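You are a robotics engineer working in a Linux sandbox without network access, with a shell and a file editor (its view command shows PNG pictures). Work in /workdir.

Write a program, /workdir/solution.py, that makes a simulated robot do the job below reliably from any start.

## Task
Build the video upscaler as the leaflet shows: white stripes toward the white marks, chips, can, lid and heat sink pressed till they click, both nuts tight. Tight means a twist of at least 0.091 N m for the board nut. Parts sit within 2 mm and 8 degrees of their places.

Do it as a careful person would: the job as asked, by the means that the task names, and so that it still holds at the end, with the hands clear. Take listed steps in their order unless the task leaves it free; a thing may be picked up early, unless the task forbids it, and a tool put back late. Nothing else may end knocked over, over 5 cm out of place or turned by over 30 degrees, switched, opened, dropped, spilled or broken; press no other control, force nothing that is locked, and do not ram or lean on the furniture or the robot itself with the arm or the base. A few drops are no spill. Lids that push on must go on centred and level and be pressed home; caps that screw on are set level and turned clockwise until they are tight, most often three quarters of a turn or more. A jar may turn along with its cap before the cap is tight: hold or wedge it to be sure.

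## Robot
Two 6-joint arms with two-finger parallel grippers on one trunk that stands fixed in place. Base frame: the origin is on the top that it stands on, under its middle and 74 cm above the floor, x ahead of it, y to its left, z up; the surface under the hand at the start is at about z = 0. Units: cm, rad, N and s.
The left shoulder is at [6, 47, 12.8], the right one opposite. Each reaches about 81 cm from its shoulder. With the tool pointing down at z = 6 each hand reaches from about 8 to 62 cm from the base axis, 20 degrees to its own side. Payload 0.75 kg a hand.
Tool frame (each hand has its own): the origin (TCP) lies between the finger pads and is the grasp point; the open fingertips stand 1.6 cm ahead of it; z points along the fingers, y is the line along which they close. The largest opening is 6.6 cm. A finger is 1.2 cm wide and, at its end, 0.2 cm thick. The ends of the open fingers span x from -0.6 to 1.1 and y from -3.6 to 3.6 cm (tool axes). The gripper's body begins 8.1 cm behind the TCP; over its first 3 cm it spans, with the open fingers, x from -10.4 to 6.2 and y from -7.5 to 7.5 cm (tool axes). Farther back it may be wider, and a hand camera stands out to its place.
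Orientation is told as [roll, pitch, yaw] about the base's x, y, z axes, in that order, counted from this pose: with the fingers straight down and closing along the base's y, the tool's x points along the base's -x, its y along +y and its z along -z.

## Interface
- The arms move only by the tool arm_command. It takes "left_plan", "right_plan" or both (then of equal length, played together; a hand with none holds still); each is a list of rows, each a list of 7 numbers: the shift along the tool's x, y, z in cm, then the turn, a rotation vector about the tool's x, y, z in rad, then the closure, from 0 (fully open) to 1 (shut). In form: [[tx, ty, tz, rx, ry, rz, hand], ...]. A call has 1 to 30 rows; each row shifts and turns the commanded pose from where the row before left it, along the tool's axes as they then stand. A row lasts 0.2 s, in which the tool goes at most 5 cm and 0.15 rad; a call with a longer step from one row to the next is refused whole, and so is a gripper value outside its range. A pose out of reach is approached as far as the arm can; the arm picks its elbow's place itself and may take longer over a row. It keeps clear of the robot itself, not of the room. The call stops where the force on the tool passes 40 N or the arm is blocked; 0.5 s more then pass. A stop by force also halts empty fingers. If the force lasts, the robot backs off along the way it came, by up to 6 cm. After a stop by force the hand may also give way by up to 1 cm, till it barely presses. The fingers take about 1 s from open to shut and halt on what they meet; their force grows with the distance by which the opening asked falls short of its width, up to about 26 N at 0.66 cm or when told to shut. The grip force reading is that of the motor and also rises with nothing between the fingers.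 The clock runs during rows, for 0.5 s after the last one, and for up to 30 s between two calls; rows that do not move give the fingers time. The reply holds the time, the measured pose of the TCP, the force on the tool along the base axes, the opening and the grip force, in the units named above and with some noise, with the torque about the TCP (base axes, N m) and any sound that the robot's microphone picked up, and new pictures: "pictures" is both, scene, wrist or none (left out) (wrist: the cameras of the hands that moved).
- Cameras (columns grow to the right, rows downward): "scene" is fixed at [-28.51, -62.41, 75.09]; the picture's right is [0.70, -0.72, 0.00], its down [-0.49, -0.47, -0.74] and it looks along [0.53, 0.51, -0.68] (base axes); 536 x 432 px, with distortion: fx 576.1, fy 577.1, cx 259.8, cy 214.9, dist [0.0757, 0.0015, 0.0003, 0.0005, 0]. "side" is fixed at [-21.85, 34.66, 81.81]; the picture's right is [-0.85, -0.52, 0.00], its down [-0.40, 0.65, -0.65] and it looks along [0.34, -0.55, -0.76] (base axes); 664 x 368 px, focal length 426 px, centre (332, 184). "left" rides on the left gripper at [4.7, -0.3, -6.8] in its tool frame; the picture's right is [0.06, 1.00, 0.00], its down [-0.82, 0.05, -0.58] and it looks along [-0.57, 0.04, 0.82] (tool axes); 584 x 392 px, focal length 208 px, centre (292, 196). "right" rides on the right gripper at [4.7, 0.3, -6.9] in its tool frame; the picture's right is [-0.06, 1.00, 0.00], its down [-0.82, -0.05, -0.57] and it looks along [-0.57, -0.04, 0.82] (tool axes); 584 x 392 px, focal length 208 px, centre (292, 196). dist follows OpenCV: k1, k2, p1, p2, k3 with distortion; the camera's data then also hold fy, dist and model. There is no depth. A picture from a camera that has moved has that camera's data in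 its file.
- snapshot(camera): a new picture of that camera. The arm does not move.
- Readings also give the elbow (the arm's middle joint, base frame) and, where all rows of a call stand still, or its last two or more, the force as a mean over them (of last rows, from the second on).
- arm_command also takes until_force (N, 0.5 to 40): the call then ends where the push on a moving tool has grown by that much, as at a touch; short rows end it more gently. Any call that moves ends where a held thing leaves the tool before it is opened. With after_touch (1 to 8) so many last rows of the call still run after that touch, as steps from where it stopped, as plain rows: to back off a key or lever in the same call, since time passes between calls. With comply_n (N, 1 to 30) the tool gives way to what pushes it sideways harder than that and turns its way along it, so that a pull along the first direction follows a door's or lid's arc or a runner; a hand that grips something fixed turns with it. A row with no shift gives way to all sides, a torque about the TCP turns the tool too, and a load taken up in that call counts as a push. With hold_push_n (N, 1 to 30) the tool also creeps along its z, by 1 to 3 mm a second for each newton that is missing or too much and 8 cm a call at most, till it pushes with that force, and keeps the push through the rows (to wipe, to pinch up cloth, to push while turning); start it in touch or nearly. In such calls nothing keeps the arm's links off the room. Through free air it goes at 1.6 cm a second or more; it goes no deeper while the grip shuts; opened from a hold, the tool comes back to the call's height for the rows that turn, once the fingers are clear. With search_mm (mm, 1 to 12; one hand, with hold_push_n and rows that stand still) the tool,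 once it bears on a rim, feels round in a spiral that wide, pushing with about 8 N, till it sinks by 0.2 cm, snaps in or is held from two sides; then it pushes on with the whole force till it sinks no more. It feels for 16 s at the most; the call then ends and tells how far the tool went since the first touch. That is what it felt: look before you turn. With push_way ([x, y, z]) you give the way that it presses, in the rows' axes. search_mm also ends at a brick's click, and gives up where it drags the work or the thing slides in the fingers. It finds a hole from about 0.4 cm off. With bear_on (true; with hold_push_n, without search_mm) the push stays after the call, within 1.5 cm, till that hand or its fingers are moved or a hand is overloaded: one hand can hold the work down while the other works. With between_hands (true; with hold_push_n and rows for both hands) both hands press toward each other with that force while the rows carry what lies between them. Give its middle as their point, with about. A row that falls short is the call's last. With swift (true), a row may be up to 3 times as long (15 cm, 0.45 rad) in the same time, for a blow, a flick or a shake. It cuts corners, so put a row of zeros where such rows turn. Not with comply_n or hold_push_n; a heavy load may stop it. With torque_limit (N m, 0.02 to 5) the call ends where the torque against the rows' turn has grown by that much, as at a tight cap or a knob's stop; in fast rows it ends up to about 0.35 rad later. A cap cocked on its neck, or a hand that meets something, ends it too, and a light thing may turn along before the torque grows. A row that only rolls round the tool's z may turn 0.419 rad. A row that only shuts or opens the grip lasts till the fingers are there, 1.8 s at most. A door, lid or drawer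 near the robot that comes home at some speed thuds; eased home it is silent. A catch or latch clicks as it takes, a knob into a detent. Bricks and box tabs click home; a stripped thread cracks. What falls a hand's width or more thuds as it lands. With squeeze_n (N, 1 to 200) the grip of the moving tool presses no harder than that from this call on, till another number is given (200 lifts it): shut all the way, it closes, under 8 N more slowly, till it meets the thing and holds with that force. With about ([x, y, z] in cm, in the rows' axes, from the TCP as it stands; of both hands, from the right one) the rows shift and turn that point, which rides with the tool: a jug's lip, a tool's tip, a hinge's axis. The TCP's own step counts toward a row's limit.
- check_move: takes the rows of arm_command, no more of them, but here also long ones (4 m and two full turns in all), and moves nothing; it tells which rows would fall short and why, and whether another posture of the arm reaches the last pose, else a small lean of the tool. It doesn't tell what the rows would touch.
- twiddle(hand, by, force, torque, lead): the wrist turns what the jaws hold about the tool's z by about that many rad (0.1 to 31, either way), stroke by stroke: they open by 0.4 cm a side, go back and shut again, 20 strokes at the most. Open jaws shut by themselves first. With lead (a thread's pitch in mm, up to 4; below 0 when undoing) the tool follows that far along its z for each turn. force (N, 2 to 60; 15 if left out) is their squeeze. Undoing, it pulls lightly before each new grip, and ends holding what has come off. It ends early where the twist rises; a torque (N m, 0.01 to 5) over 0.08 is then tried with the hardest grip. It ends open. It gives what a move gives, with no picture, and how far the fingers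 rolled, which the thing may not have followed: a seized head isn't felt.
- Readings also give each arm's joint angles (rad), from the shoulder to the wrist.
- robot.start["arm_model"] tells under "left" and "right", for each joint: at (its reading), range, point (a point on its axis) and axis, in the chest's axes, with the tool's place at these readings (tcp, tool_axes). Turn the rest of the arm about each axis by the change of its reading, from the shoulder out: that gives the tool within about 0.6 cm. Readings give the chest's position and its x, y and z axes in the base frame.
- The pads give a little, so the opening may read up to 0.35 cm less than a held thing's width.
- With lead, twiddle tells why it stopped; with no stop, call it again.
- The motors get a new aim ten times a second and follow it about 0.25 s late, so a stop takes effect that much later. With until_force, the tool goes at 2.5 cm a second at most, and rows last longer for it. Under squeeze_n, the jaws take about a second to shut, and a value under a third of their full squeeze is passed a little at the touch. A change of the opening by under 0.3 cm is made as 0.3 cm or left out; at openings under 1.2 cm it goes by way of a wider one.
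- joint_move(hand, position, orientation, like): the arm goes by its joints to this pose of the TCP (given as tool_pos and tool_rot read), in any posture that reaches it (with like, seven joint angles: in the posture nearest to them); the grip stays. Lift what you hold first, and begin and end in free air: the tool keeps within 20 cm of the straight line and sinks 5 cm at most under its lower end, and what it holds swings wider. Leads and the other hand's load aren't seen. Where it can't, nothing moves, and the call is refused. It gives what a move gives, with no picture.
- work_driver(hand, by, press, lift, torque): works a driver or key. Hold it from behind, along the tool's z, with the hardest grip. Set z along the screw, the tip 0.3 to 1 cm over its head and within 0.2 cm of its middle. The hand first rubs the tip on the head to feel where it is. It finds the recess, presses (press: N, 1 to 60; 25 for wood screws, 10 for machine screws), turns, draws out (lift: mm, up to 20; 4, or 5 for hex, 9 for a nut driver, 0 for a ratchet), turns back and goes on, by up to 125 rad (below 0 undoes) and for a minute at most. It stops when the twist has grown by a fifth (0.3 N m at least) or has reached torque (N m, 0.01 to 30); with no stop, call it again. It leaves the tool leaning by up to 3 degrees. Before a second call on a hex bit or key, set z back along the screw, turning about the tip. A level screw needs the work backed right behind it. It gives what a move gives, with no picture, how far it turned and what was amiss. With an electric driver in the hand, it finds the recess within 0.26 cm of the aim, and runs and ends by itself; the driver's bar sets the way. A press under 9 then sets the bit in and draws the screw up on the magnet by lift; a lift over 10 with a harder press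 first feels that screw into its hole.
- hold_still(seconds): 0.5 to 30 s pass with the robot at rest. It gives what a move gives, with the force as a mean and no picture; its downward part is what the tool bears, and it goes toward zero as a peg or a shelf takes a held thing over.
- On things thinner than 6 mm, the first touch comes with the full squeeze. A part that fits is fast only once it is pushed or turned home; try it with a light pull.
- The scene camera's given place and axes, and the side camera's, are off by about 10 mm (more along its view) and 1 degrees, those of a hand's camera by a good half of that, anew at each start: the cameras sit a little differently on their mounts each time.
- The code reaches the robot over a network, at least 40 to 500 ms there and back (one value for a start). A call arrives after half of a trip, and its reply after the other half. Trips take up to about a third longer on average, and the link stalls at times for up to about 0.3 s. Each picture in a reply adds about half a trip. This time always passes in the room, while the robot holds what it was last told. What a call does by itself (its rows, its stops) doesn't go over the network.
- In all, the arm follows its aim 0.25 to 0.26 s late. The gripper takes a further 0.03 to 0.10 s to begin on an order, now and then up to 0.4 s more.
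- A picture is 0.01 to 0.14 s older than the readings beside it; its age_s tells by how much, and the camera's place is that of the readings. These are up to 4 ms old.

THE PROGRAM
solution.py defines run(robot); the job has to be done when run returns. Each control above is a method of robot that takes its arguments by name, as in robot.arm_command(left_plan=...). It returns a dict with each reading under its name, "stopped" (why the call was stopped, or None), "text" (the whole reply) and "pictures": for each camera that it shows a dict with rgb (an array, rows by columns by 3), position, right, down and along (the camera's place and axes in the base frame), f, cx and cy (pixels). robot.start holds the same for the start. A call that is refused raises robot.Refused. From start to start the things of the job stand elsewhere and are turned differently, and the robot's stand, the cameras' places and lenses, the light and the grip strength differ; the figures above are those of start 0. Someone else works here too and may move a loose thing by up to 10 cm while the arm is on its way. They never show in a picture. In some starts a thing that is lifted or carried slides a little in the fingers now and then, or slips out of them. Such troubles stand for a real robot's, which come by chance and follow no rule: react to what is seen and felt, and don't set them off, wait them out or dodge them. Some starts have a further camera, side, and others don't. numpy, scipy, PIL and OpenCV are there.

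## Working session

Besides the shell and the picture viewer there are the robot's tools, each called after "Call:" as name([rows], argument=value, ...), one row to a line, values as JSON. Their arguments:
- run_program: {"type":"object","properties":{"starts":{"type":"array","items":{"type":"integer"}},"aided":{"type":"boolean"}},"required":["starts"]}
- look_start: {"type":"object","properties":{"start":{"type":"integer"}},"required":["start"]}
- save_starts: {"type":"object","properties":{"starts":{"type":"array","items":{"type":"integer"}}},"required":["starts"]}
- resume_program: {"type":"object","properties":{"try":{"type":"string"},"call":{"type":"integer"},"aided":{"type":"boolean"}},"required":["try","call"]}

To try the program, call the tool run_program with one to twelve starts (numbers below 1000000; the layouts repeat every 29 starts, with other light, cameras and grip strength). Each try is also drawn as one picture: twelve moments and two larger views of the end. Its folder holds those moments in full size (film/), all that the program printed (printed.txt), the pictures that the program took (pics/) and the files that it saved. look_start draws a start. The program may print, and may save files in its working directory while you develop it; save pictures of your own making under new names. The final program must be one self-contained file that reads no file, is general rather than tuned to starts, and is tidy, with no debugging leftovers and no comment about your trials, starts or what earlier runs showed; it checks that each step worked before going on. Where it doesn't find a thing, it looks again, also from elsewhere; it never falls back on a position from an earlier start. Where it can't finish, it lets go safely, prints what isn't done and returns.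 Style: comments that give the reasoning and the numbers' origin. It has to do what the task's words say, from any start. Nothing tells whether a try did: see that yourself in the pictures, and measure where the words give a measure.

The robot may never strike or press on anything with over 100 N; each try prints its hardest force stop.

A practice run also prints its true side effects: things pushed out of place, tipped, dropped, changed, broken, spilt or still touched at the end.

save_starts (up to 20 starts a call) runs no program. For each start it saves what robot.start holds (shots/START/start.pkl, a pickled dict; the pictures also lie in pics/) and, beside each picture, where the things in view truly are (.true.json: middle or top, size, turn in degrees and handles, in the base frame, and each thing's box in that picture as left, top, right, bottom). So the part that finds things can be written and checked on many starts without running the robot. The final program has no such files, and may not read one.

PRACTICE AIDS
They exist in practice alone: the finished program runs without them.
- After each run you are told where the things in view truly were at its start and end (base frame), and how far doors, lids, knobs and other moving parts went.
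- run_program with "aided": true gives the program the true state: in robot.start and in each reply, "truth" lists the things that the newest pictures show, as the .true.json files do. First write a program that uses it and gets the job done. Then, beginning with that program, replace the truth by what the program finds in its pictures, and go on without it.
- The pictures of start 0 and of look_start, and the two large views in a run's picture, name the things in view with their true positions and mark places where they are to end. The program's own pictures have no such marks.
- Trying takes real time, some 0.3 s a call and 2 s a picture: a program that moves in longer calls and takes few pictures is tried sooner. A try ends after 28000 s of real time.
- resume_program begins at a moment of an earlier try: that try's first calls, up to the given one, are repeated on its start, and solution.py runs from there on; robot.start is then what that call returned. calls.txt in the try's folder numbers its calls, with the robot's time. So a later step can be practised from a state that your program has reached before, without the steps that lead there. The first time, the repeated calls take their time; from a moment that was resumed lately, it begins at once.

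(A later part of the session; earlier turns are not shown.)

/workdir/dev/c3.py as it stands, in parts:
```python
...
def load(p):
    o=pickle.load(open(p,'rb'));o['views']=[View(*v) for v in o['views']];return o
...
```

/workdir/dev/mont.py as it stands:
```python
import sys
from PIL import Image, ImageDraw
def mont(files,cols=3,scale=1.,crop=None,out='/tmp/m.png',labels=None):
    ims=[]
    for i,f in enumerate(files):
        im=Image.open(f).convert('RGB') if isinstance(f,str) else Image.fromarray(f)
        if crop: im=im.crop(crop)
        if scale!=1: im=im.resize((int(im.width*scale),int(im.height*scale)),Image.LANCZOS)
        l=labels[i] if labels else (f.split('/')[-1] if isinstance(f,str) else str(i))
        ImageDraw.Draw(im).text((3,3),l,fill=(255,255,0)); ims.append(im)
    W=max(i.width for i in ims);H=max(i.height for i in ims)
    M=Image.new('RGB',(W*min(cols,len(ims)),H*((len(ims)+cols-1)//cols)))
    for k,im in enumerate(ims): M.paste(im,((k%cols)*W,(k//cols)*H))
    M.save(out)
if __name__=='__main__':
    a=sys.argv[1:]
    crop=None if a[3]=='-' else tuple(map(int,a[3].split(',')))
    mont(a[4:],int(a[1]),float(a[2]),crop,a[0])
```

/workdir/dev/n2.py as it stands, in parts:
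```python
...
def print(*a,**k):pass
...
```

```bash
cd /workdir && sed -n 880,1200p solution.py
```

```text
            v[free] += np.linalg.solve(jac @ jac.T + np.diag(hold), jac @ pull - hold * v[free])
            # Glints and shadow edges fit no region, and count less from now on.
            weight = (1 + np.mean(miss ** 2, axis=1, keepdims=True) / (2.5 * noise) ** 2) ** -0.5
    return guess @ from_twist(v), shades[len(kind.regions) - 1].mean()


# ----------------------------------------------------------------------------------------- job
@dataclass
class Step:
    """A part's place: its top's middle in the board's frame when it is home (cm)."""
    kind: Kind
    place: tuple
    rim: float  # how much higher it stands where it has missed its seat and rests on top
    entered: float  # below this height it has found its seat

    @property
    def seat(self):
        return level(*self.place)


# In the leaflet's order. The places are measured in pictures of the board, the heights felt with
# the fingers. A part that has entered rests on its detent, 0.14 cm above home; a nut stands on
# its stud until it is turned.
STEPS = [Step(LONG_CHIP, (-5.0, 4.0, 0.8), 0.44, 0.33),
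         Step(FRAME_CHIP, (-6.2, 0.0, 0.8), 0.44, 0.33),
         Step(FRAME_CHIP, (-6.2, -4.0, 0.8), 0.44, 0.33),
         Step(CAN, (-0.4, -4.2, 1.0), 0.32, 0.24),
         Step(LID, (-0.2, -0.2, 0.8), 0.74, 0.4),
         Step(SINK, (1.4, 4.2, 2.6), 1.51, 0.5),
         Step(OUTPUT, (6.8, 0.0, 2.3), 0.73, 0.2),
         Step(NUT, (6.8, 4.4, 2.16), 0.61, 0.72),
         Step(NUT, (6.8, -4.4, 2.16), 0.61, 0.72)]
TRAY_FLOOR = 0.4  # cm above the bench
CLEAR = 4.7  # cm above the bench; the fitted heat sink, the tallest thing, ends at 4.0
SPARE = 1.6  # cm by which the fingers open wider than a part
# How far a fit may go in each part of the twist.
FLAT = [0.3, 0.3, 0, 0, 0, 0.1]  # a part that lies on a known floor
ON_BENCH = [0.5, 0.5, 0.05, 0.003, 0.003, 0.05]  # the board is known to lie level
IN_HAND = [0.3, 0.05, 0, 0, 0, 0.003]  # between the fingers, it is free only along them
SLIDING = [0, 0, 0.3, 0, 0, 0]  # once carried, it can only have slid down
AHEAD = np.pi / 2  # the hand's yaw with its camera toward the right shoulder
STROKE = 2.4  # rad; the wrist has room for half of it either way at both studs
PITCH = 0.1  # cm; a nut sinks 0.6 cm in six turns
TIGHT = 0.091  # N m, from the task
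SPARE_PLACE = (31, -38)  # where a stray part is laid down: beyond the tray, beside the leaflet
# Places to look from. Each set covers the bench between the trunk, the leaflet and the shoulder.
SIGHTS = [(17, 2), (14, -7), (13, -15), (13, -22), (13, -29), (24, -35)]
MORE_SIGHTS = [(20, -28), (12, -26), (5, -24), (5, -17), (12, -18), (20, -19), (18, -9), (16, 7)]


def over(part, height, back=0.0):
    """The hand over a part with its fingertips at that height, and drawn back along the part."""
    return part @ hand_at(-back, 0, height, np.pi)


def way_over(tool, target, clear):
    """Poses that lead up, across and down, the fingertips at least `clear` above the bench."""
    far = apart(target, tool) > 1
    start, end = (shifted(p, (0, 0, max(0, far * (clear + TIP) - p[2, 3]))) for p in (tool, target))
    # The arm holds back within 15 cm of the trunk's axis, so the way bends round it.
    radii = np.minimum([np.linalg.norm(p[:2, 3]) for p in (start, end)], 15)
    way = []
    for share in np.linspace(0, 1, int(apart(end, start) / 2.5) + 2):
        point = moved(start, gap_between(end, start) * share)
        point[:2, 3] *= max(1, np.interp(share, (0, 1), radii) / np.linalg.norm(point[:2, 3]))
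        way.append(point)
    return way + [target]


def in_the_open(part):
    """Not on the leaflet, whose drawings look like the parts, nor at or behind the trunk."""
    x, y = part[:2, 3]
    return (x < 25 or y < -26) and x > -3 and np.hypot(x, y) > 9


def cross_sights(views, poses):
    """A part has been placed in two views at a guessed height. Returns the shift that takes the
    second pose to where the two lines of sight meet."""
    rays = [p[:3, 3] - v.camera[:3, 3] for v, p in zip(views, poses)]
    first, second = (ray / ray[2] for ray in rays)
    parting = first - second
    return second * (parting @ (poses[1] - poses[0])[:3, 3]) / (parting @ parting)


def recognise(kind, view, guess, half):
    """The likeness and exact pose of a part close to a guess, its stripe at either end."""
    turns = np.arange(-0.25, 0.26, 0.05) if kind.symmetry else np.zeros(1)
    if kind.symmetry == 1:
        turns = np.r_[turns, turns + np.pi]
    likeness, part = search_part(kind, view, guess[:3, 3], half, yaw_of(guess) + turns, 0.05)[0]
    part, contrast = fit_part(kind, view, part, FLAT)
    return likeness * kind.is_marked(contrast), part


def surely_borne(twists):
    """The mean of the two highest readings, which a single false one cannot carry."""
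    return np.mean(sorted([0, 0, *twists])[-2:])


class Builder:
    def __init__(self, robot):
        self.robot, self.arm = robot, Arm(robot, "right")
        # The last two come from a fit that breaks down on a picture.
        self.faults = (Trouble, robot.Refused, ValueError, cv2.error)
        self.board = None
        self.slid = np.zeros(3)  # how far the board has been slid
        self.done = []
        self.scans = []  # the bench as it was before the present part was taken
        self.taken = None  # where they show that part; None as long as it lies ready
        self.held = None  # the kind of part in the fingers
        self.grasp = None  # where the hand can lay that part down again
        self.seated = False  # the present part may be in its seat
        self.perch = None  # how far above home it was felt, if it rests on top of its seat
        self.homes = []  # the heights read at the parts that have clicked home
        self.idle = [0.03] * 3  # the wrist's friction, N m; read anew whenever a nut runs free

    def go(self, target, clear=CLEAR):
        # Friction leaves the hand up to 1 cm off; with more, it goes again from a fresh aim.
        for slack in (1.1, 2.5):
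            if self.arm.travel(*way_over(self.arm.tool, target, clear), slack=slack):
                return
            if self.arm.reply["stopped"]:
                raise Trouble(self.arm.reply["stopped"])
        raise Trouble("the hand does not get where it should")

    # ---- the board

    def make_room(self):
        """Takes the left hand away where it starts over the work, and the right one there."""
        left = Arm(self.robot, "left")
        if left.tool[1, 3] < 30:
            left.play(left.rows(left.chain.forward(left.q + [0, -0.3, 0.2, 0, 0, 0])))
            left.travel(hand_at(26, 42, 26, 0))
        self.go(hand_at(18, -25, 18, AHEAD))
        self.arm.reset_aim()

    def find_board(self):
        """Looks for the board from one place after another. A false pose matches few pads."""
        for x, y in ((17, 1), (17, 7), (17, -6), (21, 3), (12, 7), (15, -12)):
            self.go(hand_at(x, y, 13, AHEAD))
            view = self.arm.look()
            board, pads, pixels = search_board(view.rgb, view.camera, (x, y), 12)
            if len(pads) >= 14:
                self.board = level(*board[:2, 3], BOARD_TOP, yaw_of(board))
                return view, board, pads, pixels
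        raise Trouble("the board is not to be seen")

    def survey(self):
        """Finds the board and, with its pads as marks, how the arm and its camera really stand."""
        arm = self.arm
        arm.offsets, arm.mount, arm.closure = np.zeros(6), MOUNT, 0.0
        view, board, pads, pixels = self.find_board()
        sights, pictures = [(arm.q, pads, pixels)], [view.rgb]
        x, y = max(board[0, 3], 16), min(board[1, 3], 4)  # clear of the trunk and within reach
        # Different heights, turns and leans tell the joints' offsets from the camera's.
        for dx, dy, z, yaw, lean in ((0, 0, 7, 0, 0), (-2, -4, 6, 0.5, 0.25),
                                     (4, -4, 7, -0.5, -0.25), (4, -8, 12, 0, 0.35),
                                     (-2, -9, 6, -0.3, 0), (3, -1, 9, 0.7, -0.3)):
            arm.travel(hand_at(x + dx, y + dy, z, AHEAD + yaw, lean))
            view = arm.look()
            pictures.append(view.rgb)
            _, pads, pixels = fit_board(view.rgb, view.camera, board, [1, 1, 1, 0.05, 0.05, 0.05])
            if len(pads) < 20:
                _, pads, pixels = search_board(view.rgb, view.camera, board[:2, 3], 3)
            if len(pads) >= 14:
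                sights.append((arm.q, pads, pixels))
            board, miss = calibrate(arm, sights, board)
        found = square_fingers(arm, pictures)
        # A sound fit misses by about 0.2 px and finds two thirds of the fingers' outline.
        if len(sights) < 5 or miss > 0.5 or found < 0.3:
            raise Trouble("the pictures of the board do not agree")
        self.board = board

    def approach(self, where, clear=CLEAR):
        """Goes to a pose in the board's frame and measures the board from there.

        What the readings are off by in this posture then cancels. Returns the view.
        """
        # Once fitted, the output board hides the pads around it, so the middle ones must serve.
        sight = over(level(0, where[1, 3] / 2, 0), 4.5) if len(self.done) > 6 else where
        for _ in range(3):
            flat = level(*self.board[:2, 3], BOARD_TOP, yaw_of(self.board))
            self.go(flat @ sight, clear)
            view = self.arm.look()
            board, pads, _ = fit_board(view.rgb, view.camera, flat, ON_BENCH)
            if len(pads) >= 7:
                self.board = board
                if sight is not where:
                    self.go(board @ where, clear)
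                    view = self.arm.look()
                return view
            self.find_board()  # it has been moved
            if apart(self.board, flat) > 2 and self.cramped(np.zeros(3)) > 2.2:
                raise Trouble("the board has been moved out of easy reach")
        raise Trouble("the board is not to be seen from close by")

    def scan(self, places, height=13):
        """Views from above some places, with the fingers wide open so that they hide little."""
        self.arm.closure, views = 0.0, []
        for x, y in places:
            self.go(hand_at(x, y, height, AHEAD))
            views.append(self.arm.look())
        return views

    def cramped(self, shifts):
        """By how many cm the seats left would be out of easy reach, were the board shifted."""
        seats = carry(self.board, [step.place for step in STEPS[len(self.done):]])
        seats = (seats + shifts[..., None, :])[..., :2]
        # Beyond 55 cm from the shoulder the elbow is nearly straight; the gripper needs 9 cm
        # from the trunk's axis, and 3.5 more allow for the joints' offsets.
        far = np.linalg.norm(seats - self.arm.chain.points[0, :2], axis=-1).max(axis=-1) - 55
        near = 12.5 - np.linalg.norm(seats, axis=-1).min(axis=-1)
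        return np.maximum(far, 0) + np.maximum(near, 0)

    def covered(self, views, shifts):
        """How many square cm of other things the board would run into, were it shifted."""
        middle, yaw, step = self.board[:2, 3], yaw_of(self.board), 0.5
        grid = bench_grid(middle, 24, 0, step)
        # The board's base is 19.6 by 13.6 cm; it is given 0.7 cm more all round.
        free = bare_bench(views, grid) | (draw([(slab(10.6, 7.6), 1)], 24, step, yaw) > 0)
        cells = correlate([np.float32(~free)], [draw([(slab(10.5, 7.5), 1)], 14, step, yaw)])
        i, j = (np.clip(np.round(shifts[..., k] / step).astype(int), -20, 20) + 20 for k in (0, 1))
        return cells[j, i] * step ** 2

    def bring_board_near(self):
        """Where seats are out of easy reach, slides the board as little as will do.

        The limits of easy reach leave 2.2 cm in hand, so a board once slid is not slid for less.
        """
        shifts = bench_grid((0, 0), 10, 0, 0.5).reshape(-1, 3)
        for _ in range(2):
            if self.cramped(np.zeros(3)) < (2.2 if self.slid.any() else 1.2):
                return
            views = self.scan(SIGHTS[2::-1])
            cost = (self.cramped(shifts) + 0.1 * np.linalg.norm(shifts, axis=1)
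                    + 0.2 * self.covered(views, shifts))
            shift = shifts[cost.argmin()]
            if np.linalg.norm(shift) < 1:
                return
            self.slide_board(shift)

    def slide_board(self, shift):
        """Slides the board by the header, or by the jack block once that stands over it."""
        arm = self.arm
        width, top = (OUTPUT.width, 2.3) if len(self.done) > 6 else (2.6, 0.8)
        handle = level(6.8, 0, top)
        arm.closure = 1 - (width + SPARE) / OPENING
        self.approach(over(handle, 2.0))
        before, grasp = self.board, over(self.board @ handle, -0.45)
        arm.travel(shifted(grasp, (0, 0, 1.5)), pace=1)
        arm.descend(grasp, 0, 0.6)
        arm.grip(0)
        if abs(arm.gap - width) < 0.4:
            goal = shifted(arm.tool, shift)
            arm.travel(goal, pace=0.4)
            for _ in range(2):  # the board's friction holds the soft arm back
                arm.nudge(np.clip(gap_between(goal, arm.tool), -0.8, 0.8) * [1, 1, 0, 0, 0, 0])
        arm.let_go(width + SPARE, 2)
        self.find_board()
        self.slid[:2] += (self.board - before)[:2, 3]

    # ---- the parts

    def on_board(self, points):
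        return np.all(np.abs(carry(inverse(self.board), points)[..., :2]) < (9.8, 6.8), axis=-1)

    def candidates(self, kind, views):
        """Where the views show something like the part off the board, the likeliest first.

        From afar a part's likeness is up to 0.2 less than from close by.
        """
        turns = np.arange(-1.5, 1.6, 0.15) - AHEAD if kind.symmetry else [-AHEAD]
        found = []
        for view in views:
            middle = (*view.camera[:2, 3] + (0, 4), TRAY_FLOOR + kind.stand + kind.tall)
            for likeness, part in search_part(kind, view, middle, 16, turns):
                if (likeness > kind.least - 0.2 and in_the_open(part)
                        and not self.on_board(part[:3, 3])):
                    # Foam blocks and rims can have a part's outline, but they lack its mark.
                    contrast = fit_part(kind, view, part, FLAT)[1]
                    found.append((likeness + 0.25 * kind.is_marked(contrast), part))
        found.sort(key=lambda f: -f[0])
        return [part for _, part in found]

    def measure(self, kind, part):
        """Looks closely from two places. Returns the part's pose, or None if it is not there."""
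        self.arm.closure = 1 - (kind.width + SPARE) / OPENING
        for _ in range(3):
            views, poses = [], []
            # The two lines of sight part by enough to tell the part's height.
            for back, height, turn in ((3.2, 3.6, 0.5), (0.0, 2.0, 2.0)):
                # The gripper is long: till a part is sure, it does not swing toward the leaflet.
                yaw = np.clip(yaw_of(level(0, 0, 0, AHEAD) @ part), -turn, turn) - AHEAD
                sight = over(level(*part[:3, 3], yaw), height, back)
                self.go(sight, min(CLEAR, part[2, 3] + height))
                views.append(self.arm.look())
                likeness, part = recognise(kind, views[-1], part, 1.8)
                # The wrist cannot turn far enough for a part that lies the wrong way round.
                if likeness < kind.least - 0.15 or np.cos(yaw_of(part) + AHEAD) < -0.4:
                    return None
                poses.append(part)
            shift = cross_sights(views, poses)
            if abs(shift[2]) < 0.25:
                # The guess, a known floor, is then about as good as the sights: 0.06 cm.
                likeness, part = recognise(kind, views[-1], shifted(part, shift / 2), 0.3)
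                return part if likeness > kind.least else None
            # It lies on another floor, or was moved between the looks.
            floors = kind.tall + np.array([0, TRAY_FLOOR, TRAY_FLOOR + kind.stand])
            floor = floors[np.abs(floors - part[2, 3] - shift[2]).argmin()]
            part = shifted(part, shift / shift[2] * (floor - part[2, 3]))
        return None

    def find(self, kind):
        """Looks for a part in the tray; then from closer by, as sunlight may bleach it; then,
        as it may have been moved, on all the bench."""
        for looks, places, tries in ((kind, [], 2), (kind, MORE_SIGHTS, 4),
                                     (on_any_ground(kind), MORE_SIGHTS, 5)):
            self.scans, tried = self.scan(SIGHTS), []
            for part in self.candidates(looks, self.scans + self.scan(places, 9)):
                if len(tried) < tries and all(apart(part, other) > 1.5 for other in tried):
                    tried.append(part)
```

```bash
cd /workdir && sed -n 1200,1520p solution.py
```

```text
                    tried.append(part)
                    part = self.measure(looks, part)
                    if part is not None:
                        return part
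        raise Trouble("the %s is not to be seen" % kind.name)

    def check_grip(self, kind):
        """The pads give, so the opening reads short; if it is wider, a rim is pinched as well."""
        if not -0.35 < self.arm.gap - kind.width < 0.08:
            self.held = None
            raise Trouble("the %s is not in the fingers" % kind.name)

    def pick(self, kind, part):
        """Takes a part and lifts it. Returns its pose in the tool's frame."""
        arm = self.arm
        grasp = over(part, -kind.depth)
        for spare in (SPARE, 0.8, 0.45):  # a part that has been moved may lie close to a rim
            arm.travel(shifted(grasp, (0, 0, kind.depth + 1)), pace=1)
            arm.grip(kind.width + spare)
            if arm.descend(grasp, 0, kind.depth + 0.15) < 0.2:  # else a fingertip has landed
                break
            arm.rise(0.8)
        else:
            raise Trouble("the fingers do not get round the %s" % kind.name)
        arm.grip(0)
        self.check_grip(kind)
        view = arm.look()
        # The fingers have centred and squared it; the picture tells the rest.
        middle = inverse(part) @ arm.tool @ inverse(over(np.eye(4), 0))
        now, _ = fit_part(kind, view, part @ level(0, middle[1, 3], 0, yaw_of(middle)), IN_HAND)
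        grip = inverse(arm.tool) @ now
        self.held = kind
        if not self.on_board(part[:3, 3]):
            self.grasp = part @ inverse(grip)
        if self.taken is None:
            self.taken = part
        arm.rise(1)
        return grip

    # ---- parts that have slipped out or missed their seats

    def find_stray(self, before):
        """Where the bench has changed since an earlier scan, at half a part's height."""
        grid = bench_grid((16, -13), 27, 0.7, 0.15)
        grid[self.on_board(grid), 2] = BOARD_TOP + 0.6
        # The place that the part has left has changed too, and counts only if no other has.
        spots = [(weight * (1 if apart(spot, self.taken) > 2 else 0.2), spot)
                 for weight, spot in find_changes(before, self.scans, grid) if in_the_open(spot)]
        return max(spots + [(2, self.taken)], key=lambda s: s[0])[1]

    def fetch(self, kind, spot):
        """Takes up a stray part however it lies: the jaws shut ever lower till they have it."""
        arm = self.arm
        yaw = yaw_of(spot) + np.pi / 2 * (kind.width > kind.length)
        # The gripper's long side keeps away from the trunk, and farther out from the leaflet.
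        first = -AHEAD - (2.1 if spot[0, 3] < 20 else 1.05)
        bench = over(level(*spot[:2, 3], 0, first + (yaw - first) % np.pi), 0)
        top = spot[2, 3] + kind.tall + 0.7  # it may lie on other parts
        opening, caught = max(kind.width, kind.tall) + SPARE + 0.4, False
        arm.closure = 1 - opening / OPENING
        self.go(shifted(bench, (0, 0, top + 1.2)))
        for height in np.arange(top, 0.1, -0.22):
            borne = arm.descend(bench, height, top) > height + 0.15
            arm.grip(0)
            if borne or caught and arm.gap > 0.5:
                break
            caught = arm.gap > 0.5  # only by its top edge, so they go a step lower
            arm.grip(opening)
        if not any(-0.35 < arm.gap - size < 0.08 for size in (kind.width, kind.length, kind.tall)):
            raise Trouble("the fingers do not get hold of the stray %s" % kind.name)
        # If they have hold of something fitted, the board comes along and its pads stay put.
        pads = []
        for rise in (0, 1.2):
            arm.rise(rise)
            view = arm.look()
            pads.append(len(fit_board(view.rgb, view.camera, self.board, ON_BENCH)[1]))
        if pads[1] < pads[0] / 2 - 3:
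            arm.rise(-1.2)
            raise Trouble("the board comes along with the %s" % kind.name)
        self.held, self.grasp = kind, hand_at(*SPARE_PLACE, 0.1, 0)
        self.go(hand_at(*spot[:2, 3], CLEAR + kind.tall, AHEAD))  # the wrist has no short way round

    def lay_down(self):
        """Sets the held part down gently: where it was taken, or a stray one on the bare bench."""
        arm, kind = self.arm, self.held
        self.go(shifted(self.grasp, (0, 0, kind.tall + 1.2)), CLEAR + kind.tall)
        arm.descend(self.grasp, 0, kind.tall + 1)
        self.held = None
        arm.let_go(arm.gap + SPARE, 3)

    def retrieve(self, kind):
        """Finds a part that has slipped out. Returns its pose once it can be taken properly."""
        before, self.scans = self.scans, self.scan(SIGHTS)
        self.taken, looks = self.find_stray(before), on_any_ground(kind)
        near = [part for part in self.candidates(looks, self.scans) if apart(part, self.taken) < 3]
        part = self.measure(looks, near[0]) if near else None
        if part is None:
            # It lies askew, on the board or the wrong way round. Laid crosswise on the bare
            # bench, it can be taken whichever way its stripe points.
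            self.fetch(kind, self.taken)
            yaw = np.pi if abs(self.arm.gap - kind.width) < 0.35 else -AHEAD
            self.lay_down()
            part = self.measure(looks, level(*SPARE_PLACE, kind.tall, yaw))
        if part is None:
            raise Trouble("the %s does not lie right side up" % kind.name)
        return part

    def locate(self, step):
        """Where a part lies now: ready to be taken, on top of its seat, or wherever it fell."""
        kind, perch, self.perch = step.kind, self.perch, None
        if self.taken is None:
            self.bring_board_near()
            return self.find(kind)
        if perch:
            self.arm.closure = 1 - (kind.width + SPARE) / OPENING
            view = self.approach(over(step.seat, perch + 2.0))
            guess = self.board @ step.seat @ level(0, 0, perch)
            likeness, part = recognise(on_any_ground(kind), view, guess, 1.0)
            # On its dark socket a chip stands out less than in the tray.
            if likeness > kind.least - 0.15 and guess[:3, 0] @ part[:3, 0] > 0:
                return part
        return self.retrieve(kind)

    def back_off(self):
        """Lays down what the fingers still hold, and gets clear."""
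        arm = self.arm
        arm.play(arm.rest(1))
        if self.held and arm.gap > 0.5:
            self.seated = False
            self.lay_down()
            self.taken = None
        else:
            self.held = None
            arm.let_go(arm.gap + SPARE * (arm.closure == 1 and arm.gap > 0.5), 3)
        arm.reset_aim()
        self.go(hand_at(*SIGHTS[1], 13, AHEAD))

    # ---- fitting

    def insert(self, step, grip):
        """Carries a part to its seat and lowers it till it has entered.

        If it lands on the rim, it is measured and lowered again, then a little to each side.
        """
        arm, kind = self.arm, step.kind
        # A lid that is let go after a push can latch before it is down, so it gets none here.
        end = step.entered - 0.06 if kind is LID else -0.1
        for dx, dy in ((0, 0), (0, 0), (0, 0.06), (0, -0.06), (0.08, 0), (-0.08, 0)):
            hover = step.seat @ level(0, 0, step.rim + 1.5) @ inverse(grip)
            view = self.approach(hover, CLEAR + kind.tall - kind.depth)
            self.check_grip(kind)
            grip = inverse(arm.tool) @ fit_part(kind, view, arm.tool @ grip, SLIDING)[0]
            goal = self.board @ step.seat @ level(dx, dy, 0) @ inverse(grip)
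            self.seated = True  # should it slip out from here on
            height = arm.descend(goal, end, step.rim + 0.15)
            self.check_grip(kind)
            if height < step.entered:
                self.held = None
                return
            arm.rise(0.8)
        raise Trouble("the %s does not enter its seat" % kind.name)

    def feel(self, step):
        """Rests the shut fingertips on a part in its seat. Returns how far above home it is."""
        arm = self.arm
        self.approach(over(step.seat, 2.0))
        arm.grip(0)
        home = over(self.board @ step.seat, 0)
        arm.travel(shifted(home, (0, 0, 1.5)), pace=0.5)
        height = arm.descend(home, -0.35, step.entered + 0.3) - np.mean(self.homes or [0])
        # An empty seat lies lower: the highest, a nut's bare stud, by 0.26 cm.
        if not -0.17 < height < step.entered + 0.03:
            self.seated, self.perch = False, height if height > 0 else None
            raise Trouble("the %s is not in its seat" % step.kind.name)
        return height

    def press(self, step, clicked):
        """Presses a part home with the shut fingertips, till it clicks.

        One that has `clicked` on its way in is pressed too: the fingers may have lifted it again.
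        """
        arm, clicks = self.arm, self.arm.clicks
        self.feel(step)
        # Push fits take up to 25 N, and the robot stops at 40 N.
        for _ in range(14):
            if arm.clicks > clicks or arm.force[2] > 33 or not arm.push(3):
                break
        height = arm.tool[2, 3] - over(self.board @ step.seat, 0)[2, 3]
        if arm.clicks > clicks:
            self.homes.append(height)
            arm.push(3)  # follows it all the way down
        arm.let_go(0, 2.5)
        # A click may go unheard; a part that lies level with its seat under 33 N is home too.
        if arm.clicks == clicks and not clicked and height - np.mean(self.homes or [0]) > 0.07:
            raise Trouble("the %s does not click" % step.kind.name)

    def stroke(self, end, twists):
        """Turns the held nut till the wrist reads `end`, and notes the twists that it bears.

        A fast turn ends where the torque rises. From there the hand creeps, and the twist is read
        at rest, less the wrist's friction; it is taken a third beyond what is asked.
        """
        arm, creeps = self.arm, 0
        while arm.q[5] < end - 0.1 and creeps < 6 and surely_borne(twists) < 1.35 * TIGHT:
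            if creeps == 0 and arm.roll(end - arm.q[5], 0.2, torque_limit=0.07):
                self.idle.append(arm.torque)
                twists.clear()
                break
            arm.roll(0.12, 0.12)
            twists.append(arm.twist() - np.median(self.idle))
            creeps += 1
            if creeps > 1 and max(twists[-2:]) < TIGHT / 2:  # the rise was a false one
                break

    def turn_nut(self, step):
        """Screws the held nut down stroke by stroke. Returns the twist that it surely took."""
        arm, twists = self.arm, []
        end, height = arm.q[5] + STROKE / 2, arm.tool[2, 3]
        lowest = over(self.board @ step.seat, -NUT.depth)[2, 3]
        for _ in range(26):  # six turns take 16 strokes
            self.check_grip(NUT)
            self.stroke(end, twists)
            if surely_borne(twists) > 1.2 * TIGHT or len(twists) > 5:
                break
            arm.ease()
            arm.grip(NUT.width + 0.8)
            arm.roll(end - STROKE - arm.q[5], 0.4)
            height = max(lowest, height - PITCH * STROKE / (2 * np.pi))
            if abs(arm.tool[2, 3] - height) > 0.15:  # the hand follows the nut down
                arm.push(2 * np.sign(arm.tool[2, 3] - height))
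            arm.grip(0)
        # Fingertips that rub on the output board, 0.4 cm lower, would add to the twist.
        return surely_borne(twists) * (arm.tool[2, 3] > lowest - 0.3)

    def feel_and_leave(self, step):
        height = self.feel(step)
        self.arm.let_go(0, 1.5)
        return height

    def retake_nut(self, step, height):
        """Takes hold of a nut on its stud, from just above it."""
        arm = self.arm
        arm.grip(NUT.width + SPARE)
        arm.descend(over(self.board @ step.seat, height - NUT.depth), 0.1, 0.9)
        arm.grip(0)

    def tighten(self, step):
        """Turns the held nut till it is both down on the output board and tight.

        The twist is read to about a twentieth, which is the least margin that will do.
        """
        arm = self.arm
        for margin in (1.2, 1.1, 1.05):
            twist = self.turn_nut(step)
            arm.grip(NUT.width + 1)
            arm.rise(3.5)
            arm.reset_aim()
            height = self.feel_and_leave(step)
            if height < 0.2 and twist > margin * TIGHT:
                return
            self.retake_nut(step, height)
        raise Trouble("the nut is not tight: it took %.3f N m" % twist)

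    def fit(self, step):
        """Does one step of the leaflet, or takes it up where its last try left the part."""
        arm, kind = self.arm, step.kind
        clicks = arm.clicks
        if not self.seated:
            grip = self.pick(kind, self.locate(step))
            clicks = arm.clicks
            self.insert(step, grip)
            if kind is not NUT:
                arm.let_go(kind.width + SPARE, kind.depth + 1.8)
        elif kind is NUT:
            self.retake_nut(step, self.feel_and_leave(step))
        elif kind is OUTPUT:
            self.feel_and_leave(step)
        if kind is NUT:
            self.tighten(step)
        elif kind is not OUTPUT:
            self.press(step, arm.clicks > clicks)

    def persist(self, action, tries):
        """Runs an action till it works; in between, it lays down what it holds."""
        for attempt in range(tries):
            try:
                if attempt:
                    self.back_off()
                return action()
            except self.faults as trouble:
                print("Trouble:", trouble)
        raise Trouble("%d tries have failed" % tries)

    def build(self):
        self.make_room()
        self.persist(self.survey, 3)
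        for step in STEPS:
            self.taken, self.seated = None, False
            self.persist(lambda: self.fit(step), 8)
            self.done.append(step)
        if np.linalg.norm(self.slid) > 3:  # nothing may end over 5 cm out of its place
            self.persist(lambda: self.slide_board(-self.slid), 3)

    def withdraw(self):
        """Leaves the hand empty and well clear of the work."""
        if self.held or self.arm.tool[2, 3] < CLEAR + TIP:
            self.back_off()
        self.go(hand_at(18, -25, 18, AHEAD))


def run(robot):
    builder = Builder(robot)
    for action in (builder.build, builder.withdraw):
        try:
            action()
        except builder.faults as trouble:
            print("Stopped:", trouble)
    left = [step.kind.name for step in STEPS[len(builder.done):]]
    print("Not done: " + ", ".join(left) if left else "All parts are fitted.")
```

```bash
cd /workdir && ls runs | tail -30 && cat dev/lib.py dev/quiet.py dev/s.sh && grep -n '#DBG' src/*.py | head -60
```

```text
039_start146
039_start150
039_start156
039_start157
039_start160
039_start161
040_start203
040_start204
040_start205
040_start206
040_start207
040_start208
040_start209
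040_start210
040_start211
040_start212
040_start213
040_start214
041_start206
041_start207
041_start215
041_start216
041_start217
041_start218
041_start219
041_start220
041_start221
041_start222
041_start223
041_start224
import sys,pickle,time;sys.path.insert(0,'/workdir/dev')
import glob
for _f in sorted(glob.glob('/workdir/src/[a-d]_*.py')): exec(open(_f).read())
from mont import mont
np.set_printoptions(precision=3,suppress=True,linewidth=170)
def zoom(rgb,crop,s=5,gam=.7):
    x0,y0,x1,y1=crop;im=cv2.resize(rgb[y0:y1,x0:x1],None,fx=s,fy=s,interpolation=cv2.INTER_CUBIC)
    im=((im/255.)**gam*255).astype(np.uint8)
    return im,(lambda p:tuple(np.round((np.asarray(p)-[x0-.5,y0-.5])*s-.5).astype(int).tolist()))

KINDS=[LONG_CHIP,FRAME_CHIP,CAN,LID,SINK,OUTPUT,NUT]
class _A: pass
def lview(l,mount,m=2):
    a=_A();a.gap=l['gap'];a.mount=mount
    return View(l['rgb'],l['cam'],behind_fingers(a,l['rgb'].shape,m))
def ortho(l,P,hx,hy,s=100):
    x,y=np.meshgrid(np.arange(-hx,hx,1/s),np.arange(hy,-hy,-1/s))
    o=sample(l['rgb'],project(inverse(l['cam'])@P,np.stack([x,y,0*x],-1)));o=((o/255.)**.7*255).astype(np.uint8)
    for xx in np.arange(-5,5,.5):
        for yy in np.arange(-5,5,.5): cv2.circle(o,(int((xx+hx)*s),int((hy-yy)*s)),1+(xx==0 and yy==0),(255,0,0),-1)
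    return o

import builtins
_out=open('dbg.txt','w')
def print(*a,**k): builtins.print(*a,**k,file=_out,flush=True)
# short view of a run's dbg
for r in "$@"; do echo -n "#### ${r#*_start} "; grep -E '^(==|Trouble|Stopped|Not done|All parts|END|survey|  TRUTH|  nut [0-9h]|Traceback|.*Error|HOOK)|EXTRA.*(thud|crack)|SLID' runs/$r/dbg.txt | cut -c1-200 | awk '/^==/{printf "%s ",substr($2,1,2);next}/SLID/{gsub(/[][]/," ");printf "<slid %s> ",$3;next}/^  nut h/{printf "h%s t%s] ",$3,$4;next}/^  nut/{gsub(/[][]/," ");printf "[n%s ",$2;next}/^survey/{printf "(%s %s %s) ",$2,$3,$4;next}/^All/{printf "OK ";next}/^  TRUTH/{if(++n>3)next}{print}'; done
src/c_arm.py:13:LOG=[];TAG=[""] #DBG
src/c_arm.py:36:        if reply.get('heard') or reply.get('stopped'): print('   EXTRA',reply['time_s'],reply.get('heard'),reply.get('stopped')) #DBG
src/c_arm.py:104:        if np.linalg.norm(miss[:3])>.8: print('  SHORT',targets[-1][:3,3],miss) #DBG
src/c_arm.py:116:        before=self.tool #DBG
src/c_arm.py:120:        print('  reset',gap_between(self.tool,before),self.reply['stopped']) #DBG
src/c_arm.py:141:        s='' #DBG
src/c_arm.py:145:            s+=' (%d %d %d|%.0f)'%(round(100*np.cross(outward,error[:3])[2]),round(-100*outward@error[:3]),round(100*height),self.force[2]) #DBG
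src/c_arm.py:161:        print('  down',step,s,np.round(gap_between(goal,self.tool)[3:]*1000)) #DBG
src/c_arm.py:201:        LOG.append(dict(tag=TAG[0], rgb=rgb, q=self.q, cam=self.camera, tool=self.tool, gap=self.gap, truth=self.reply.get("truth"), t=self.reply["time_s"], mount=self.mount)) #DBG
src/c_arm.py:274:    print('fingers',to_twist(hand)) #DBG
src/d_parts.py:136:    find_changes.dbg=change #DBG
src/d_parts.py:254:    fit_part.ex=1 - np.mean(miss ** 2) / np.mean(values.var(axis=0) + 1) #DBG
src/e_job.py:86:    print(' recog %.2f %.0f %.2f'%(likeness,contrast,fit_part.ex),part[:3,3],round(np.degrees(yaw_of(part)),1)) #DBG
src/e_job.py:138:            print('find_board',len(pads),to_twist(board)) #DBG
src/e_job.py:165:        print('survey',len(sights),round(miss,2),round(found,2),arm.offsets,to_twist(inverse(MOUNT)@arm.mount),to_twist(board)) #DBG
src/e_job.py:183:            print('  board',len(pads),to_twist(inverse(flat)@board)) #DBG
src/e_job.py:236:            print('cramped',self.cramped(np.zeros(3)),self.cramped(shift),self.covered(views,shift),shift) #DBG
src/e_job.py:252:        print('slide gap',arm.gap) #DBG
src/e_job.py:257:                print('  slide lag',gap_between(goal, arm.tool)[:3],arm.force) #DBG
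src/e_job.py:284:        print(' cand',kind.name,' | '.join('%.2f %s %d'%(s,P[:2,3].round(1),np.degrees(yaw_of(P))) for s,P in found[:5])) #DBG
src/e_job.py:353:        explained=fit_part.ex #DBG
src/e_job.py:355:        print(' pick z %.2f'%part[2,3],'closing',to_twist(inverse(part)@now)[[0,1,5]],'held',to_twist(inverse(part)@grasp@grip),round(explained,2),arm.gap) #DBG
src/e_job.py:373:        print(' changes',' | '.join('%.0f %s %d'%(s,P[:3,3].round(1),np.degrees(yaw_of(P))) for s,P in sorted(spots,key=lambda s:-s[0])[:4])) #DBG
src/e_job.py:390:            print('  fetch',round(height,2),borne,arm.gap) #DBG
src/e_job.py:403:        print('  pads',pads) #DBG
src/e_job.py:479:            before=grip #DBG
src/e_job.py:481:            print('  in hand',to_twist(inverse(before)@grip)[2:3],round(fit_part.ex,2),arm.gap,'SLID'*int(abs((before-grip)[2,3])>.07)) #DBG
src/e_job.py:500:        print('  feel',round(height,2)) #DBG
src/e_job.py:514:        s='' #DBG
src/e_job.py:519:            s+=' (%d %d %d|%.0f)'%(*np.round(-gap_between(over(self.board@step.seat,0),arm.tool)[:3]*100),arm.force[2]) #DBG
src/e_job.py:521:        print('  press',s[-100:],round(height,2),arm.force,arm.clicks-clicks) #DBG
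src/e_job.py:544:            print('  creep',len(self.idle),round(end-arm.q[5],2),round(twists[-1],3),round(np.median(self.idle),3),arm.gap) #DBG
src/e_job.py:554:        s='' #DBG
src/e_job.py:561:            s+=' %.0f|'%arm.force[2] #DBG
src/e_job.py:565:            s+='%d'%(100*(arm.tool[2,3]-height)) #DBG
src/e_job.py:569:        print('  strokes',s) #DBG
src/e_job.py:570:        print('  nut',_,arm.tool[:3,3],round(arm.tool[2,3]-lowest,2)) #DBG
src/e_job.py:598:            print('  nut height',round(height,2),round(twist,3)) #DBG
src/e_job.py:632:                self.arm.look();print('  TRUTH',self.arm.reply['time_s'],[(u['name'][:6],u['centre'],u['yaw'],u['tilt']) for u in self.arm.reply.get('truth',[]) if u['name']==TAG[0] or 'upsc' in u['name']]) #DBG
src/e_job.py:637:        TAG[0]='survey' #DBG
src/e_job.py:640:            TAG[0]=step.kind.name;print('==',step.kind.name,self.arm.reply['time_s']) #DBG
src/e_job.py:644:        TAG[0]='end' #DBG
src/e_job.py:647:        self.go(hand_at(17, -3, 14, AHEAD));self.arm.grip(OPENING);self.arm.look() #DBG
src/e_job.py:657:    np.set_printoptions(precision=3,suppress=True,linewidth=200) #DBG
src/e_job.py:664:        except Exception: import traceback;print(traceback.format_exc()) #DBG
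src/e_job.py:667:    import pickle;pickle.dump((LOG,builder.board,None,builder.arm.offsets,builder.arm.mount),open('log.pkl','wb')) #DBG
src/e_job.py:668:    print('END',builder.arm.reply['time_s']) #DBG
```

```bash
cd /workdir && d=$(ls -d runs/041*221*) && ls $d && ls $d/pics | wc -l && head -80 $d/dbg.txt | cut -c1-200
```

```text
calls.txt
dbg.txt
film
film.png
log.pkl
pics
printed.txt
solution.py
458
  reset [-0.   -0.01 -0.    0.   -0.   -0.  ] None
find_board 57 [16.132  3.082  1.545  0.005 -0.043 -1.763]
fingers [-0.01   0.015  0.057  0.    -0.     0.006]
survey 7 0.17 0.62 [-0.    -0.005 -0.002  0.028 -0.008  0.007] [-0.481  0.624  1.146 -0.007  0.    -0.001] [15.865  4.971  1.4   -0.    -0.    -1.77 ]
== long scaler chip 35.5
cramped 6.554881278379014 0.0 3.6379787e-14 [ 1. -5.  0.]
  board 50 [ 0.013  0.012  0.017  0.003  0.002 -0.001]
  down 11  (7 0 132|2) (15 1 100|1) (0 2 97|1) (-8 0 83|2) (-10 -2 74|2) (-13 -4 69|1) (1 -2 51|3) (2 1 41|1) (2 5 34|3) (3 2 11|3) (5 -2 5|2) (5 0 3|2) [ 2. -3. -5.]
slide gap 2.56
  slide lag [ 0.429 -0.405  0.119] [ 0.4  7.9 -3.7]
  slide lag [0.075 0.091 0.112] [ 0.8  7.1 -5.5]
find_board 45 [16.472 -0.012  1.391  0.006 -0.002 -1.723]
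 cand long scaler chip 1.06 [ 19.7 -18.6] -90 | 1.05 [ 19.7 -18.6] -90 | 1.04 [ 19.7 -18.5] -90 | 1.03 [ 19.7 -18.6] -90 | 0.85 [ 10.5 -18.9] -90
 recog 0.53 192 0.68 [ 19.714 -18.602   1.55 ] -88.2
 recog 0.51 82 0.26 [ 10.505 -17.492   1.55 ] 91.3
 cand long scaler chip 1.04 [ 19.7 -18.6] -90 | 1.03 [ 19.7 -18.6] -90 | 1.02 [ 19.8 -18.6] -90 | 1.01 [ 19.8 -18.5] -90 | 1.00 [ 19.6 -18.6] -90
 recog 0.42 57 0.15 [ 19.739 -18.082   1.55 ] -88.0
 recog 0.54 56 0.63 [ 14.102 -28.818   1.55 ] -177.5
 recog 0.52 88 0.27 [ 15.079 -17.321   1.55 ] 91.4
 recog 0.51 81 0.25 [ 10.492 -17.475   1.55 ] 91.3
 cand long scaler chip 1.04 [ 19.8 -18.6] -90 | 1.04 [ 19.7 -18.6] -90 | 1.03 [ 19.7 -18.6] -90 | 1.02 [ 19.7 -18.6] -90 | 1.02 [ 19.8 -18.5] -90
 recog 0.42 58 0.20 [ 19.744 -18.046   1.55 ] -87.9
 recog 0.54 57 0.55 [ 6.927 -4.572  1.55 ] 169.7
 recog 0.49 83 0.34 [  9.027 -10.811   1.55 ] 93.3
 recog 0.56 58 0.63 [ 14.068 -28.828   1.55 ] -177.9
 recog 0.47 91 0.41 [ 14.239 -10.654   1.55 ] 93.0
Trouble: the long scaler chip is not to be seen
  TRUTH 227.5 [('upscal', [16.7, -0.3, 1.7], -99.0, 0), ('long s', [19.7, -18.9, 1.2], -89.0, 0)]
  reset [0.01 0.01 0.03 0.   0.   0.  ] None
 cand long scaler chip 1.05 [ 19.7 -18.6] -90 | 1.03 [ 19.7 -18.6] -90 | 1.02 [ 19.6 -18.6] -90 | 0.97 [ 19.8 -18.6] -90 | 0.85 [ 15.1 -18.7] -90
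 recog 0.68 205 0.71 [ 19.73  -18.584   1.55 ] -88.1
 recog 0.89 154 0.77 [ 19.748 -18.62    1.55 ] -88.1
 recog 0.88 153 0.75 [ 19.745 -18.594   1.483] -88.1
  down 11  (4 -7 141|1) (4 -11 126|2) (6 -10 115|3) (5 -12 91|2) (2 13 83|2) (1 17 82|2) (-2 15 71|2) (-8 8 56|2) (-8 5 41|2) (-8 4 28|2) (-3 2 14|2) (5 -1 0|2) [-9.  2. -2.]
 pick z 1.48 closing [-0.036  0.076  0.001] held [-0.126 -0.004  0.126 -0.    -0.005 -0.001] 0.79 1.48
  board 15 [ 0.004  0.06  -0.015  0.002  0.    -0.   ]
  in hand [-0.215] 0.57 1.48 SLID
  down 13  (12 4 143|1) (10 -1 131|0) (9 1 122|2) (-11 -1 86|1) (-21 -12 57|1) (-21 -9 53|0) (-4 -3 52|2) (2 -2 50|1) (3 3 48|2) (5 5 27|2) (1 5 15|1) (1 7 10|2) (1 6 5|5) (2 7 3|9) [-8. -0.  1.]
  board 20 [ 0.017 -0.016  0.004  0.003  0.002  0.001]
  down 9  (4 -7 108|1) (6 0 77|2) (-4 -4 63|2) (-6 -10 25|1) (-6 -8 23|2) (-4 -6 22|1) (1 0 17|1) (1 6 18|2) (1 10 15|3) (0 13 13|7) [-10.   4.  -2.]
  feel 0.13
   EXTRA 315.6 snap None
  press  (5 16 12|12) (4 15 12|12) (4 14 9|15) (3 13 9|16) (5 12 4|18) 0.04 [-0.34 -1.8  18.26] 1
== frame store chip 323.6
 cand frame store chip 1.09 [ 10.5 -17.9] -90 | 1.09 [ 15.1 -17.8] -90 | 1.08 [ 12.7 -23.3] -90 | 1.07 [ 10.5 -17.9] -90 | 1.07 [ 15.1 -17.7] -90
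 recog 0.89 190 0.81 [ 10.535 -17.924   1.55 ] -88.3
 recog 0.90 147 0.85 [ 10.537 -17.913   1.55 ] -88.2
 recog 0.91 147 0.86 [ 10.538 -17.921   1.569] -88.2
  down 10  (-9 17 134|2) (-5 8 119|3) (-1 5 112|1) (-2 1 103|2) (12 2 83|3) (12 3 79|1) (5 -4 65|3) (-2 -3 49|2) (-3 -5 42|3) (-1 3 26|1) (-4 -8 4|2) [-5.  1.  7.]
 pick z 1.57 closing [ 0.024 -0.058 -0.005] held [-0.097  0.01   0.076 -0.001 -0.002 -0.   ] 0.92 1.48
  board 15 [-0.002  0.047 -0.017  0.002  0.    -0.001]
  in hand [-0.005] 0.72 1.48 
  down 11  (-1 -12 151|1) (-4 -14 144|1) (-6 -19 98|-1) (2 9 86|1) (0 8 70|2) (0 9 67|1) (1 -5 35|1) (2 0 28|1) (-1 -6 20|3) (-1 -6 20|4) (0 -3 20|8) (0 2 18|5) [-5.  3.  1.]
  board 19 [-0.009 -0.03  -0.034  0.002  0.001  0.001]
  down 9  (-2 -7 130|2) (-3 -4 98|2) (5 -18 63|1) (6 1 62|2) (-1 -2 52|1) (-2 7 42|1) (-2 11 31|2) (-7 9 14|6) (-7 12 14|9) (-8 11 13|10) [-8.  5.  2.]
  feel 0.09
   EXTRA 402.6 snap None
  press  (-5 8 14|9) (-5 7 12|13) (-5 6 11|15) (-5 4 12|16) (-5 8 7|17) 0.07 [-1.02 -2.93 17.38] 1
== frame store chip 410.7
 cand frame store chip 1.09 [ 15.1 -17.8] -90 | 1.09 [ 12.7 -23.3] -90 | 1.05 [ 15.1 -17.8] -90 | 1.04 [ 12.7 -22.8] -90 | 1.04 [ 15.1 -17.7] -90
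 recog 0.90 186 0.82 [ 15.094 -17.766   1.55 ] -88.4
 recog 0.90 162 0.87 [ 15.116 -17.766   1.55 ] -88.2
 recog 0.91 162 0.87 [ 15.116 -17.765   1.546] -88.2
  down 11  (-17 5 127|2) (4 0 115|1) (10 5 100|3) (7 5 86|2) (-9 6 74|2) (-8 -3 67|2) (-8 2 52|3) (1 -5 37|2) (2 -8 30|2) (1 -5 14|1) (4 -7 5|2) (2 -2 -2|4) [2. 2. 2.]
 pick z 1.55 closing [-0.003 -0.023 -0.   ] held [-0.041  0.006  0.026  0.003  0.002 -0.   ] 0.92 1.48
  board 16 [ 0.017  0.    -0.003  0.002 -0.     0.   ]
  in hand [-0.002] 0.77 1.48 
  down 14  (-4 -25 142|1) (5 6 124|0) (6 7 114|2) (5 1 90|-0) (-2 -5 89|0) (-7 -2 86|2) (-7 6 74|2) (-7 9 72|1) (-5 0 45|2) (-5 -5 31|1) (1 -4 20|1) (0 -1 12|3) (0 -1 12|5) (0 1 12|8) (0 4 12|8) [-1. 
  board 15 [ 0.021 -0.042 -0.001  0.001  0.     0.001]
  down 9  (9 4 123|3) (2 -5 86|2) (-4 6 84|2) (-10 -4 62|-0) (-10 -4 32|0) (-5 4 18|2) (0 4 10|8) (1 4 10|8) (2 4 9|9) (2 4 9|9) [-10.  -2.  -3.]
  feel 0.04
   EXTRA 492.5 snap None
  press  (3 4 9|11) (3 2 9|11) (0 -3 12|12) (-1 -2 11|15) (1 1 1|17) 0.01 [-0.53 -2.92 17.19] 1
== clock can 500.8
 cand clock can 1.05 [  6.1 -17.9] -90 | 0.91 [  6.  -17.8] -90 | 0.87 [  6.1 -17.9] -90 | 0.67 [ 15.  -17.6] -90 | 0.66 [ 22.2 -33.2] -175
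 recog 0.86 -76 0.81 [  6.083 -17.868   1.7  ] -88.8
 recog 0.79 -91 0.75 [  6.083 -17.882   1.7  ] -88.8
 recog 0.79 -92 0.74 [  6.083 -17.872   1.675] -88.8
  down 11  (-20 11 158|2) (-6 6 136|2) (-4 5 116|1) (8 11 101|2) (1 -2 81|1) (3 -6 73|3) (4 -6 63|0) (4 -2 47|2) (4 5 47|2) (4 5 30|1) (2 4 18|2) (0 2 1|2) [ 3. -5.  1.]
 pick z 1.68 closing [-0.001 -0.052 -0.002] held [-0.048 -0.005  0.072  0.005  0.005 -0.   ] 0.72 1.15
```

```bash
cd /workdir && cat > dev/w1.py <<'E'
exec(open('dev/lib.py').read());exec(open('src/e_job.py').read())
import glob
LOG=pickle.load(open(glob.glob('runs/041*221*')[0]+'/log.pkl','rb'))[0]
ims=[]
for i,l in enumerate(LOG):
    if l['tag'] in('long scaler chip','shield lid') and l['tool'][2,3]<8 and l['tool'][1,3]<-10:
        print(i,l['tag'],l['t'],l['tool'][:3,3].round(1))
E
python3 dev/w1.py; grep -n -A22 '== shield' runs/041*221*/dbg.txt | cut -c1-170; cat dev/mont.py
```

```text
18 long scaler chip 96.0 [ 19.7 -15.6   6.8]
19 long scaler chip 99.2 [ 10.4 -15.3   6.7]
34 long scaler chip 149.7 [ 19.7 -15.1   6.6]
35 long scaler chip 153.2 [ 15.3 -25.6   6.6]
36 long scaler chip 156.6 [ 15.  -15.5   6.8]
37 long scaler chip 159.4 [ 10.5 -15.5   6.6]
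52 long scaler chip 210.9 [ 19.7 -15.4   6.7]
55 long scaler chip 222.4 [ 15.2 -25.7   6.9]
64 long scaler chip 257.6 [ 19.6 -15.6   6.9]
65 long scaler chip 260.5 [ 19.7 -18.3   5.2]
66 long scaler chip 274.3 [ 19.8 -18.7   2.5]
108 shield lid 617.4 [  6.5 -20.8   6.4]
109 shield lid 620.0 [  6.4 -23.6   4.9]
110 shield lid 622.7 [  6.4 -19.7   6.4]
111 shield lid 625.4 [  4.7 -19.7   6.4]
126 shield lid 675.4 [  6.5 -20.3   6.5]
127 shield lid 678.0 [  6.4 -23.5   4.9]
128 shield lid 680.7 [  6.4 -19.6   6.4]
129 shield lid 683.1 [  6.6 -18.4   6.4]
130 shield lid 685.6 [  7.7 -19.2   6.5]
131 shield lid 688.3 [  5.5 -21.4   6.5]
132 shield lid 690.9 [  6.5 -23.4   4.9]
133 shield lid 693.6 [  6.2 -19.6   6.5]
148 shield lid 743.5 [  6.6 -20.4   6.4]
149 shield lid 746.1 [  6.4 -23.6   5.1]
150 shield lid 748.8 [  6.3 -19.6   6.6]
151 shield lid 751.4 [  5.4 -19.7   6.6]
152 shield lid 753.9 [  6.4 -18.7   6.6]
153 shield lid 756.7 [  5.3 -21.3   6.5]
154 shield lid 759.3 [  6.5 -23.5   4.9]
155 shield lid 762.0 [  6.3 -19.5   6.6]
156 shield lid 764.5 [  7.7 -19.5   6.7]
157 shield lid 767.1 [  6.7 -22.4   5. ]
158 shield lid 769.6 [  6.5 -20.6   6.3]
159 shield lid 772.4 [  6.5 -23.6   4.6]
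160 shield lid 775.0 [  6.4 -19.7   6.7]
161 shield lid 776.0 [  6.4 -19.7   6.7]
168 shield lid 807.2 [  7.1 -20.8   6.4]
169 shield lid 810.0 [  7.  -23.6   4.9]
170 shield lid 824.8 [  6.9 -23.8   2.2]
89:== shield lid 594.1
90- cand shield lid 0.96 [  7.  -23.9] -90 | 0.90 [  7.  -23.9] -90 | 0.71 [  5.7 -23. ] -81 | 0.60 [  8.  -22.8] -81 | 0.58 [  5.8 -22.9] -90
91- recog 0.61 -132 0.83 [  6.95  -23.884   1.2  ] -87.8
92- recog 0.61 -65 0.65 [  6.941 -22.87    1.2  ] -87.9
93- recog 0.33 -143 0.68 [  6.928 -22.853   1.2  ] -88.0
94- recog 0.27 -136 0.54 [  6.921 -22.872   1.2  ] -87.8
95- cand shield lid 0.98 [  7.  -23.8] -90 | 0.93 [  6.9 -23.8] -90 | 0.86 [  7.  -23.8] -90 | 0.77 [  6.9 -23.8] -90 | 0.70 [  6.9 -21.8] -90
96- recog 0.59 -155 0.77 [  6.946 -23.869   1.2  ] -87.8
97- recog 0.62 -62 0.65 [  6.939 -22.876   1.2  ] -87.8
98- recog 0.31 -149 0.65 [  6.93  -22.878   1.2  ] -87.8
99- recog 0.15 -115 0.50 [  6.895 -21.845   1.2  ] -87.9
100- recog 0.34 -144 0.75 [  6.907 -22.865   1.2  ] -88.0
101- recog 0.54 -151 0.81 [  6.954 -23.875   1.2  ] -88.0
102- recog 0.63 -64 0.62 [  6.91  -22.871   1.2  ] -87.7
103- recog 0.30 -146 0.65 [  6.897 -22.87    1.2  ] -87.8
104- cand shield lid 1.00 [  7.  -23.8] -90 | 0.93 [  6.9 -23.9] -90 | 0.92 [  7.  -23.8] -90 | 0.82 [  6.9 -23.9] -90 | 0.78 [  5.8 -22.8] -90
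105- recog 0.61 -143 0.80 [  6.956 -23.838   1.2  ] -87.9
106- recog 0.60 -67 0.64 [  6.917 -22.883   1.2  ] -87.9
107- recog 0.30 -142 0.65 [  6.926 -22.851   1.2  ] -87.8
108- recog 0.28 -142 0.57 [  6.945 -22.87    1.2  ] -87.7
109- recog 0.17 -116 0.52 [  6.894 -21.886   1.2  ] -87.7
110- recog 0.53 -147 0.82 [  6.972 -23.858   1.2  ] -87.9
111- recog 0.62 -61 0.62 [  6.929 -22.852   1.2  ] -87.6
import sys
from PIL import Image, ImageDraw
def mont(files,cols=3,scale=1.,crop=None,out='/tmp/m.png',labels=None):
    ims=[]
    for i,f in enumerate(files):
        im=Image.open(f).convert('RGB') if isinstance(f,str) else Image.fromarray(f)
        if crop: im=im.crop(crop)
        if scale!=1: im=im.resize((int(im.width*scale),int(im.height*scale)),Image.LANCZOS)
        l=labels[i] if labels else (f.split('/')[-1] if isinstance(f,str) else str(i))
        ImageDraw.Draw(im).text((3,3),l,fill=(255,255,0)); ims.append(im)
    W=max(i.width for i in ims);H=max(i.height for i in ims)
    M=Image.new('RGB',(W*min(cols,len(ims)),H*((len(ims)+cols-1)//cols)))
    for k,im in enumerate(ims): M.paste(im,((k%cols)*W,(k//cols)*H))
    M.save(out)
if __name__=='__main__':
    a=sys.argv[1:]
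    crop=None if a[3]=='-' else tuple(map(int,a[3].split(',')))
    mont(a[4:],int(a[1]),float(a[2]),crop,a[0])
```

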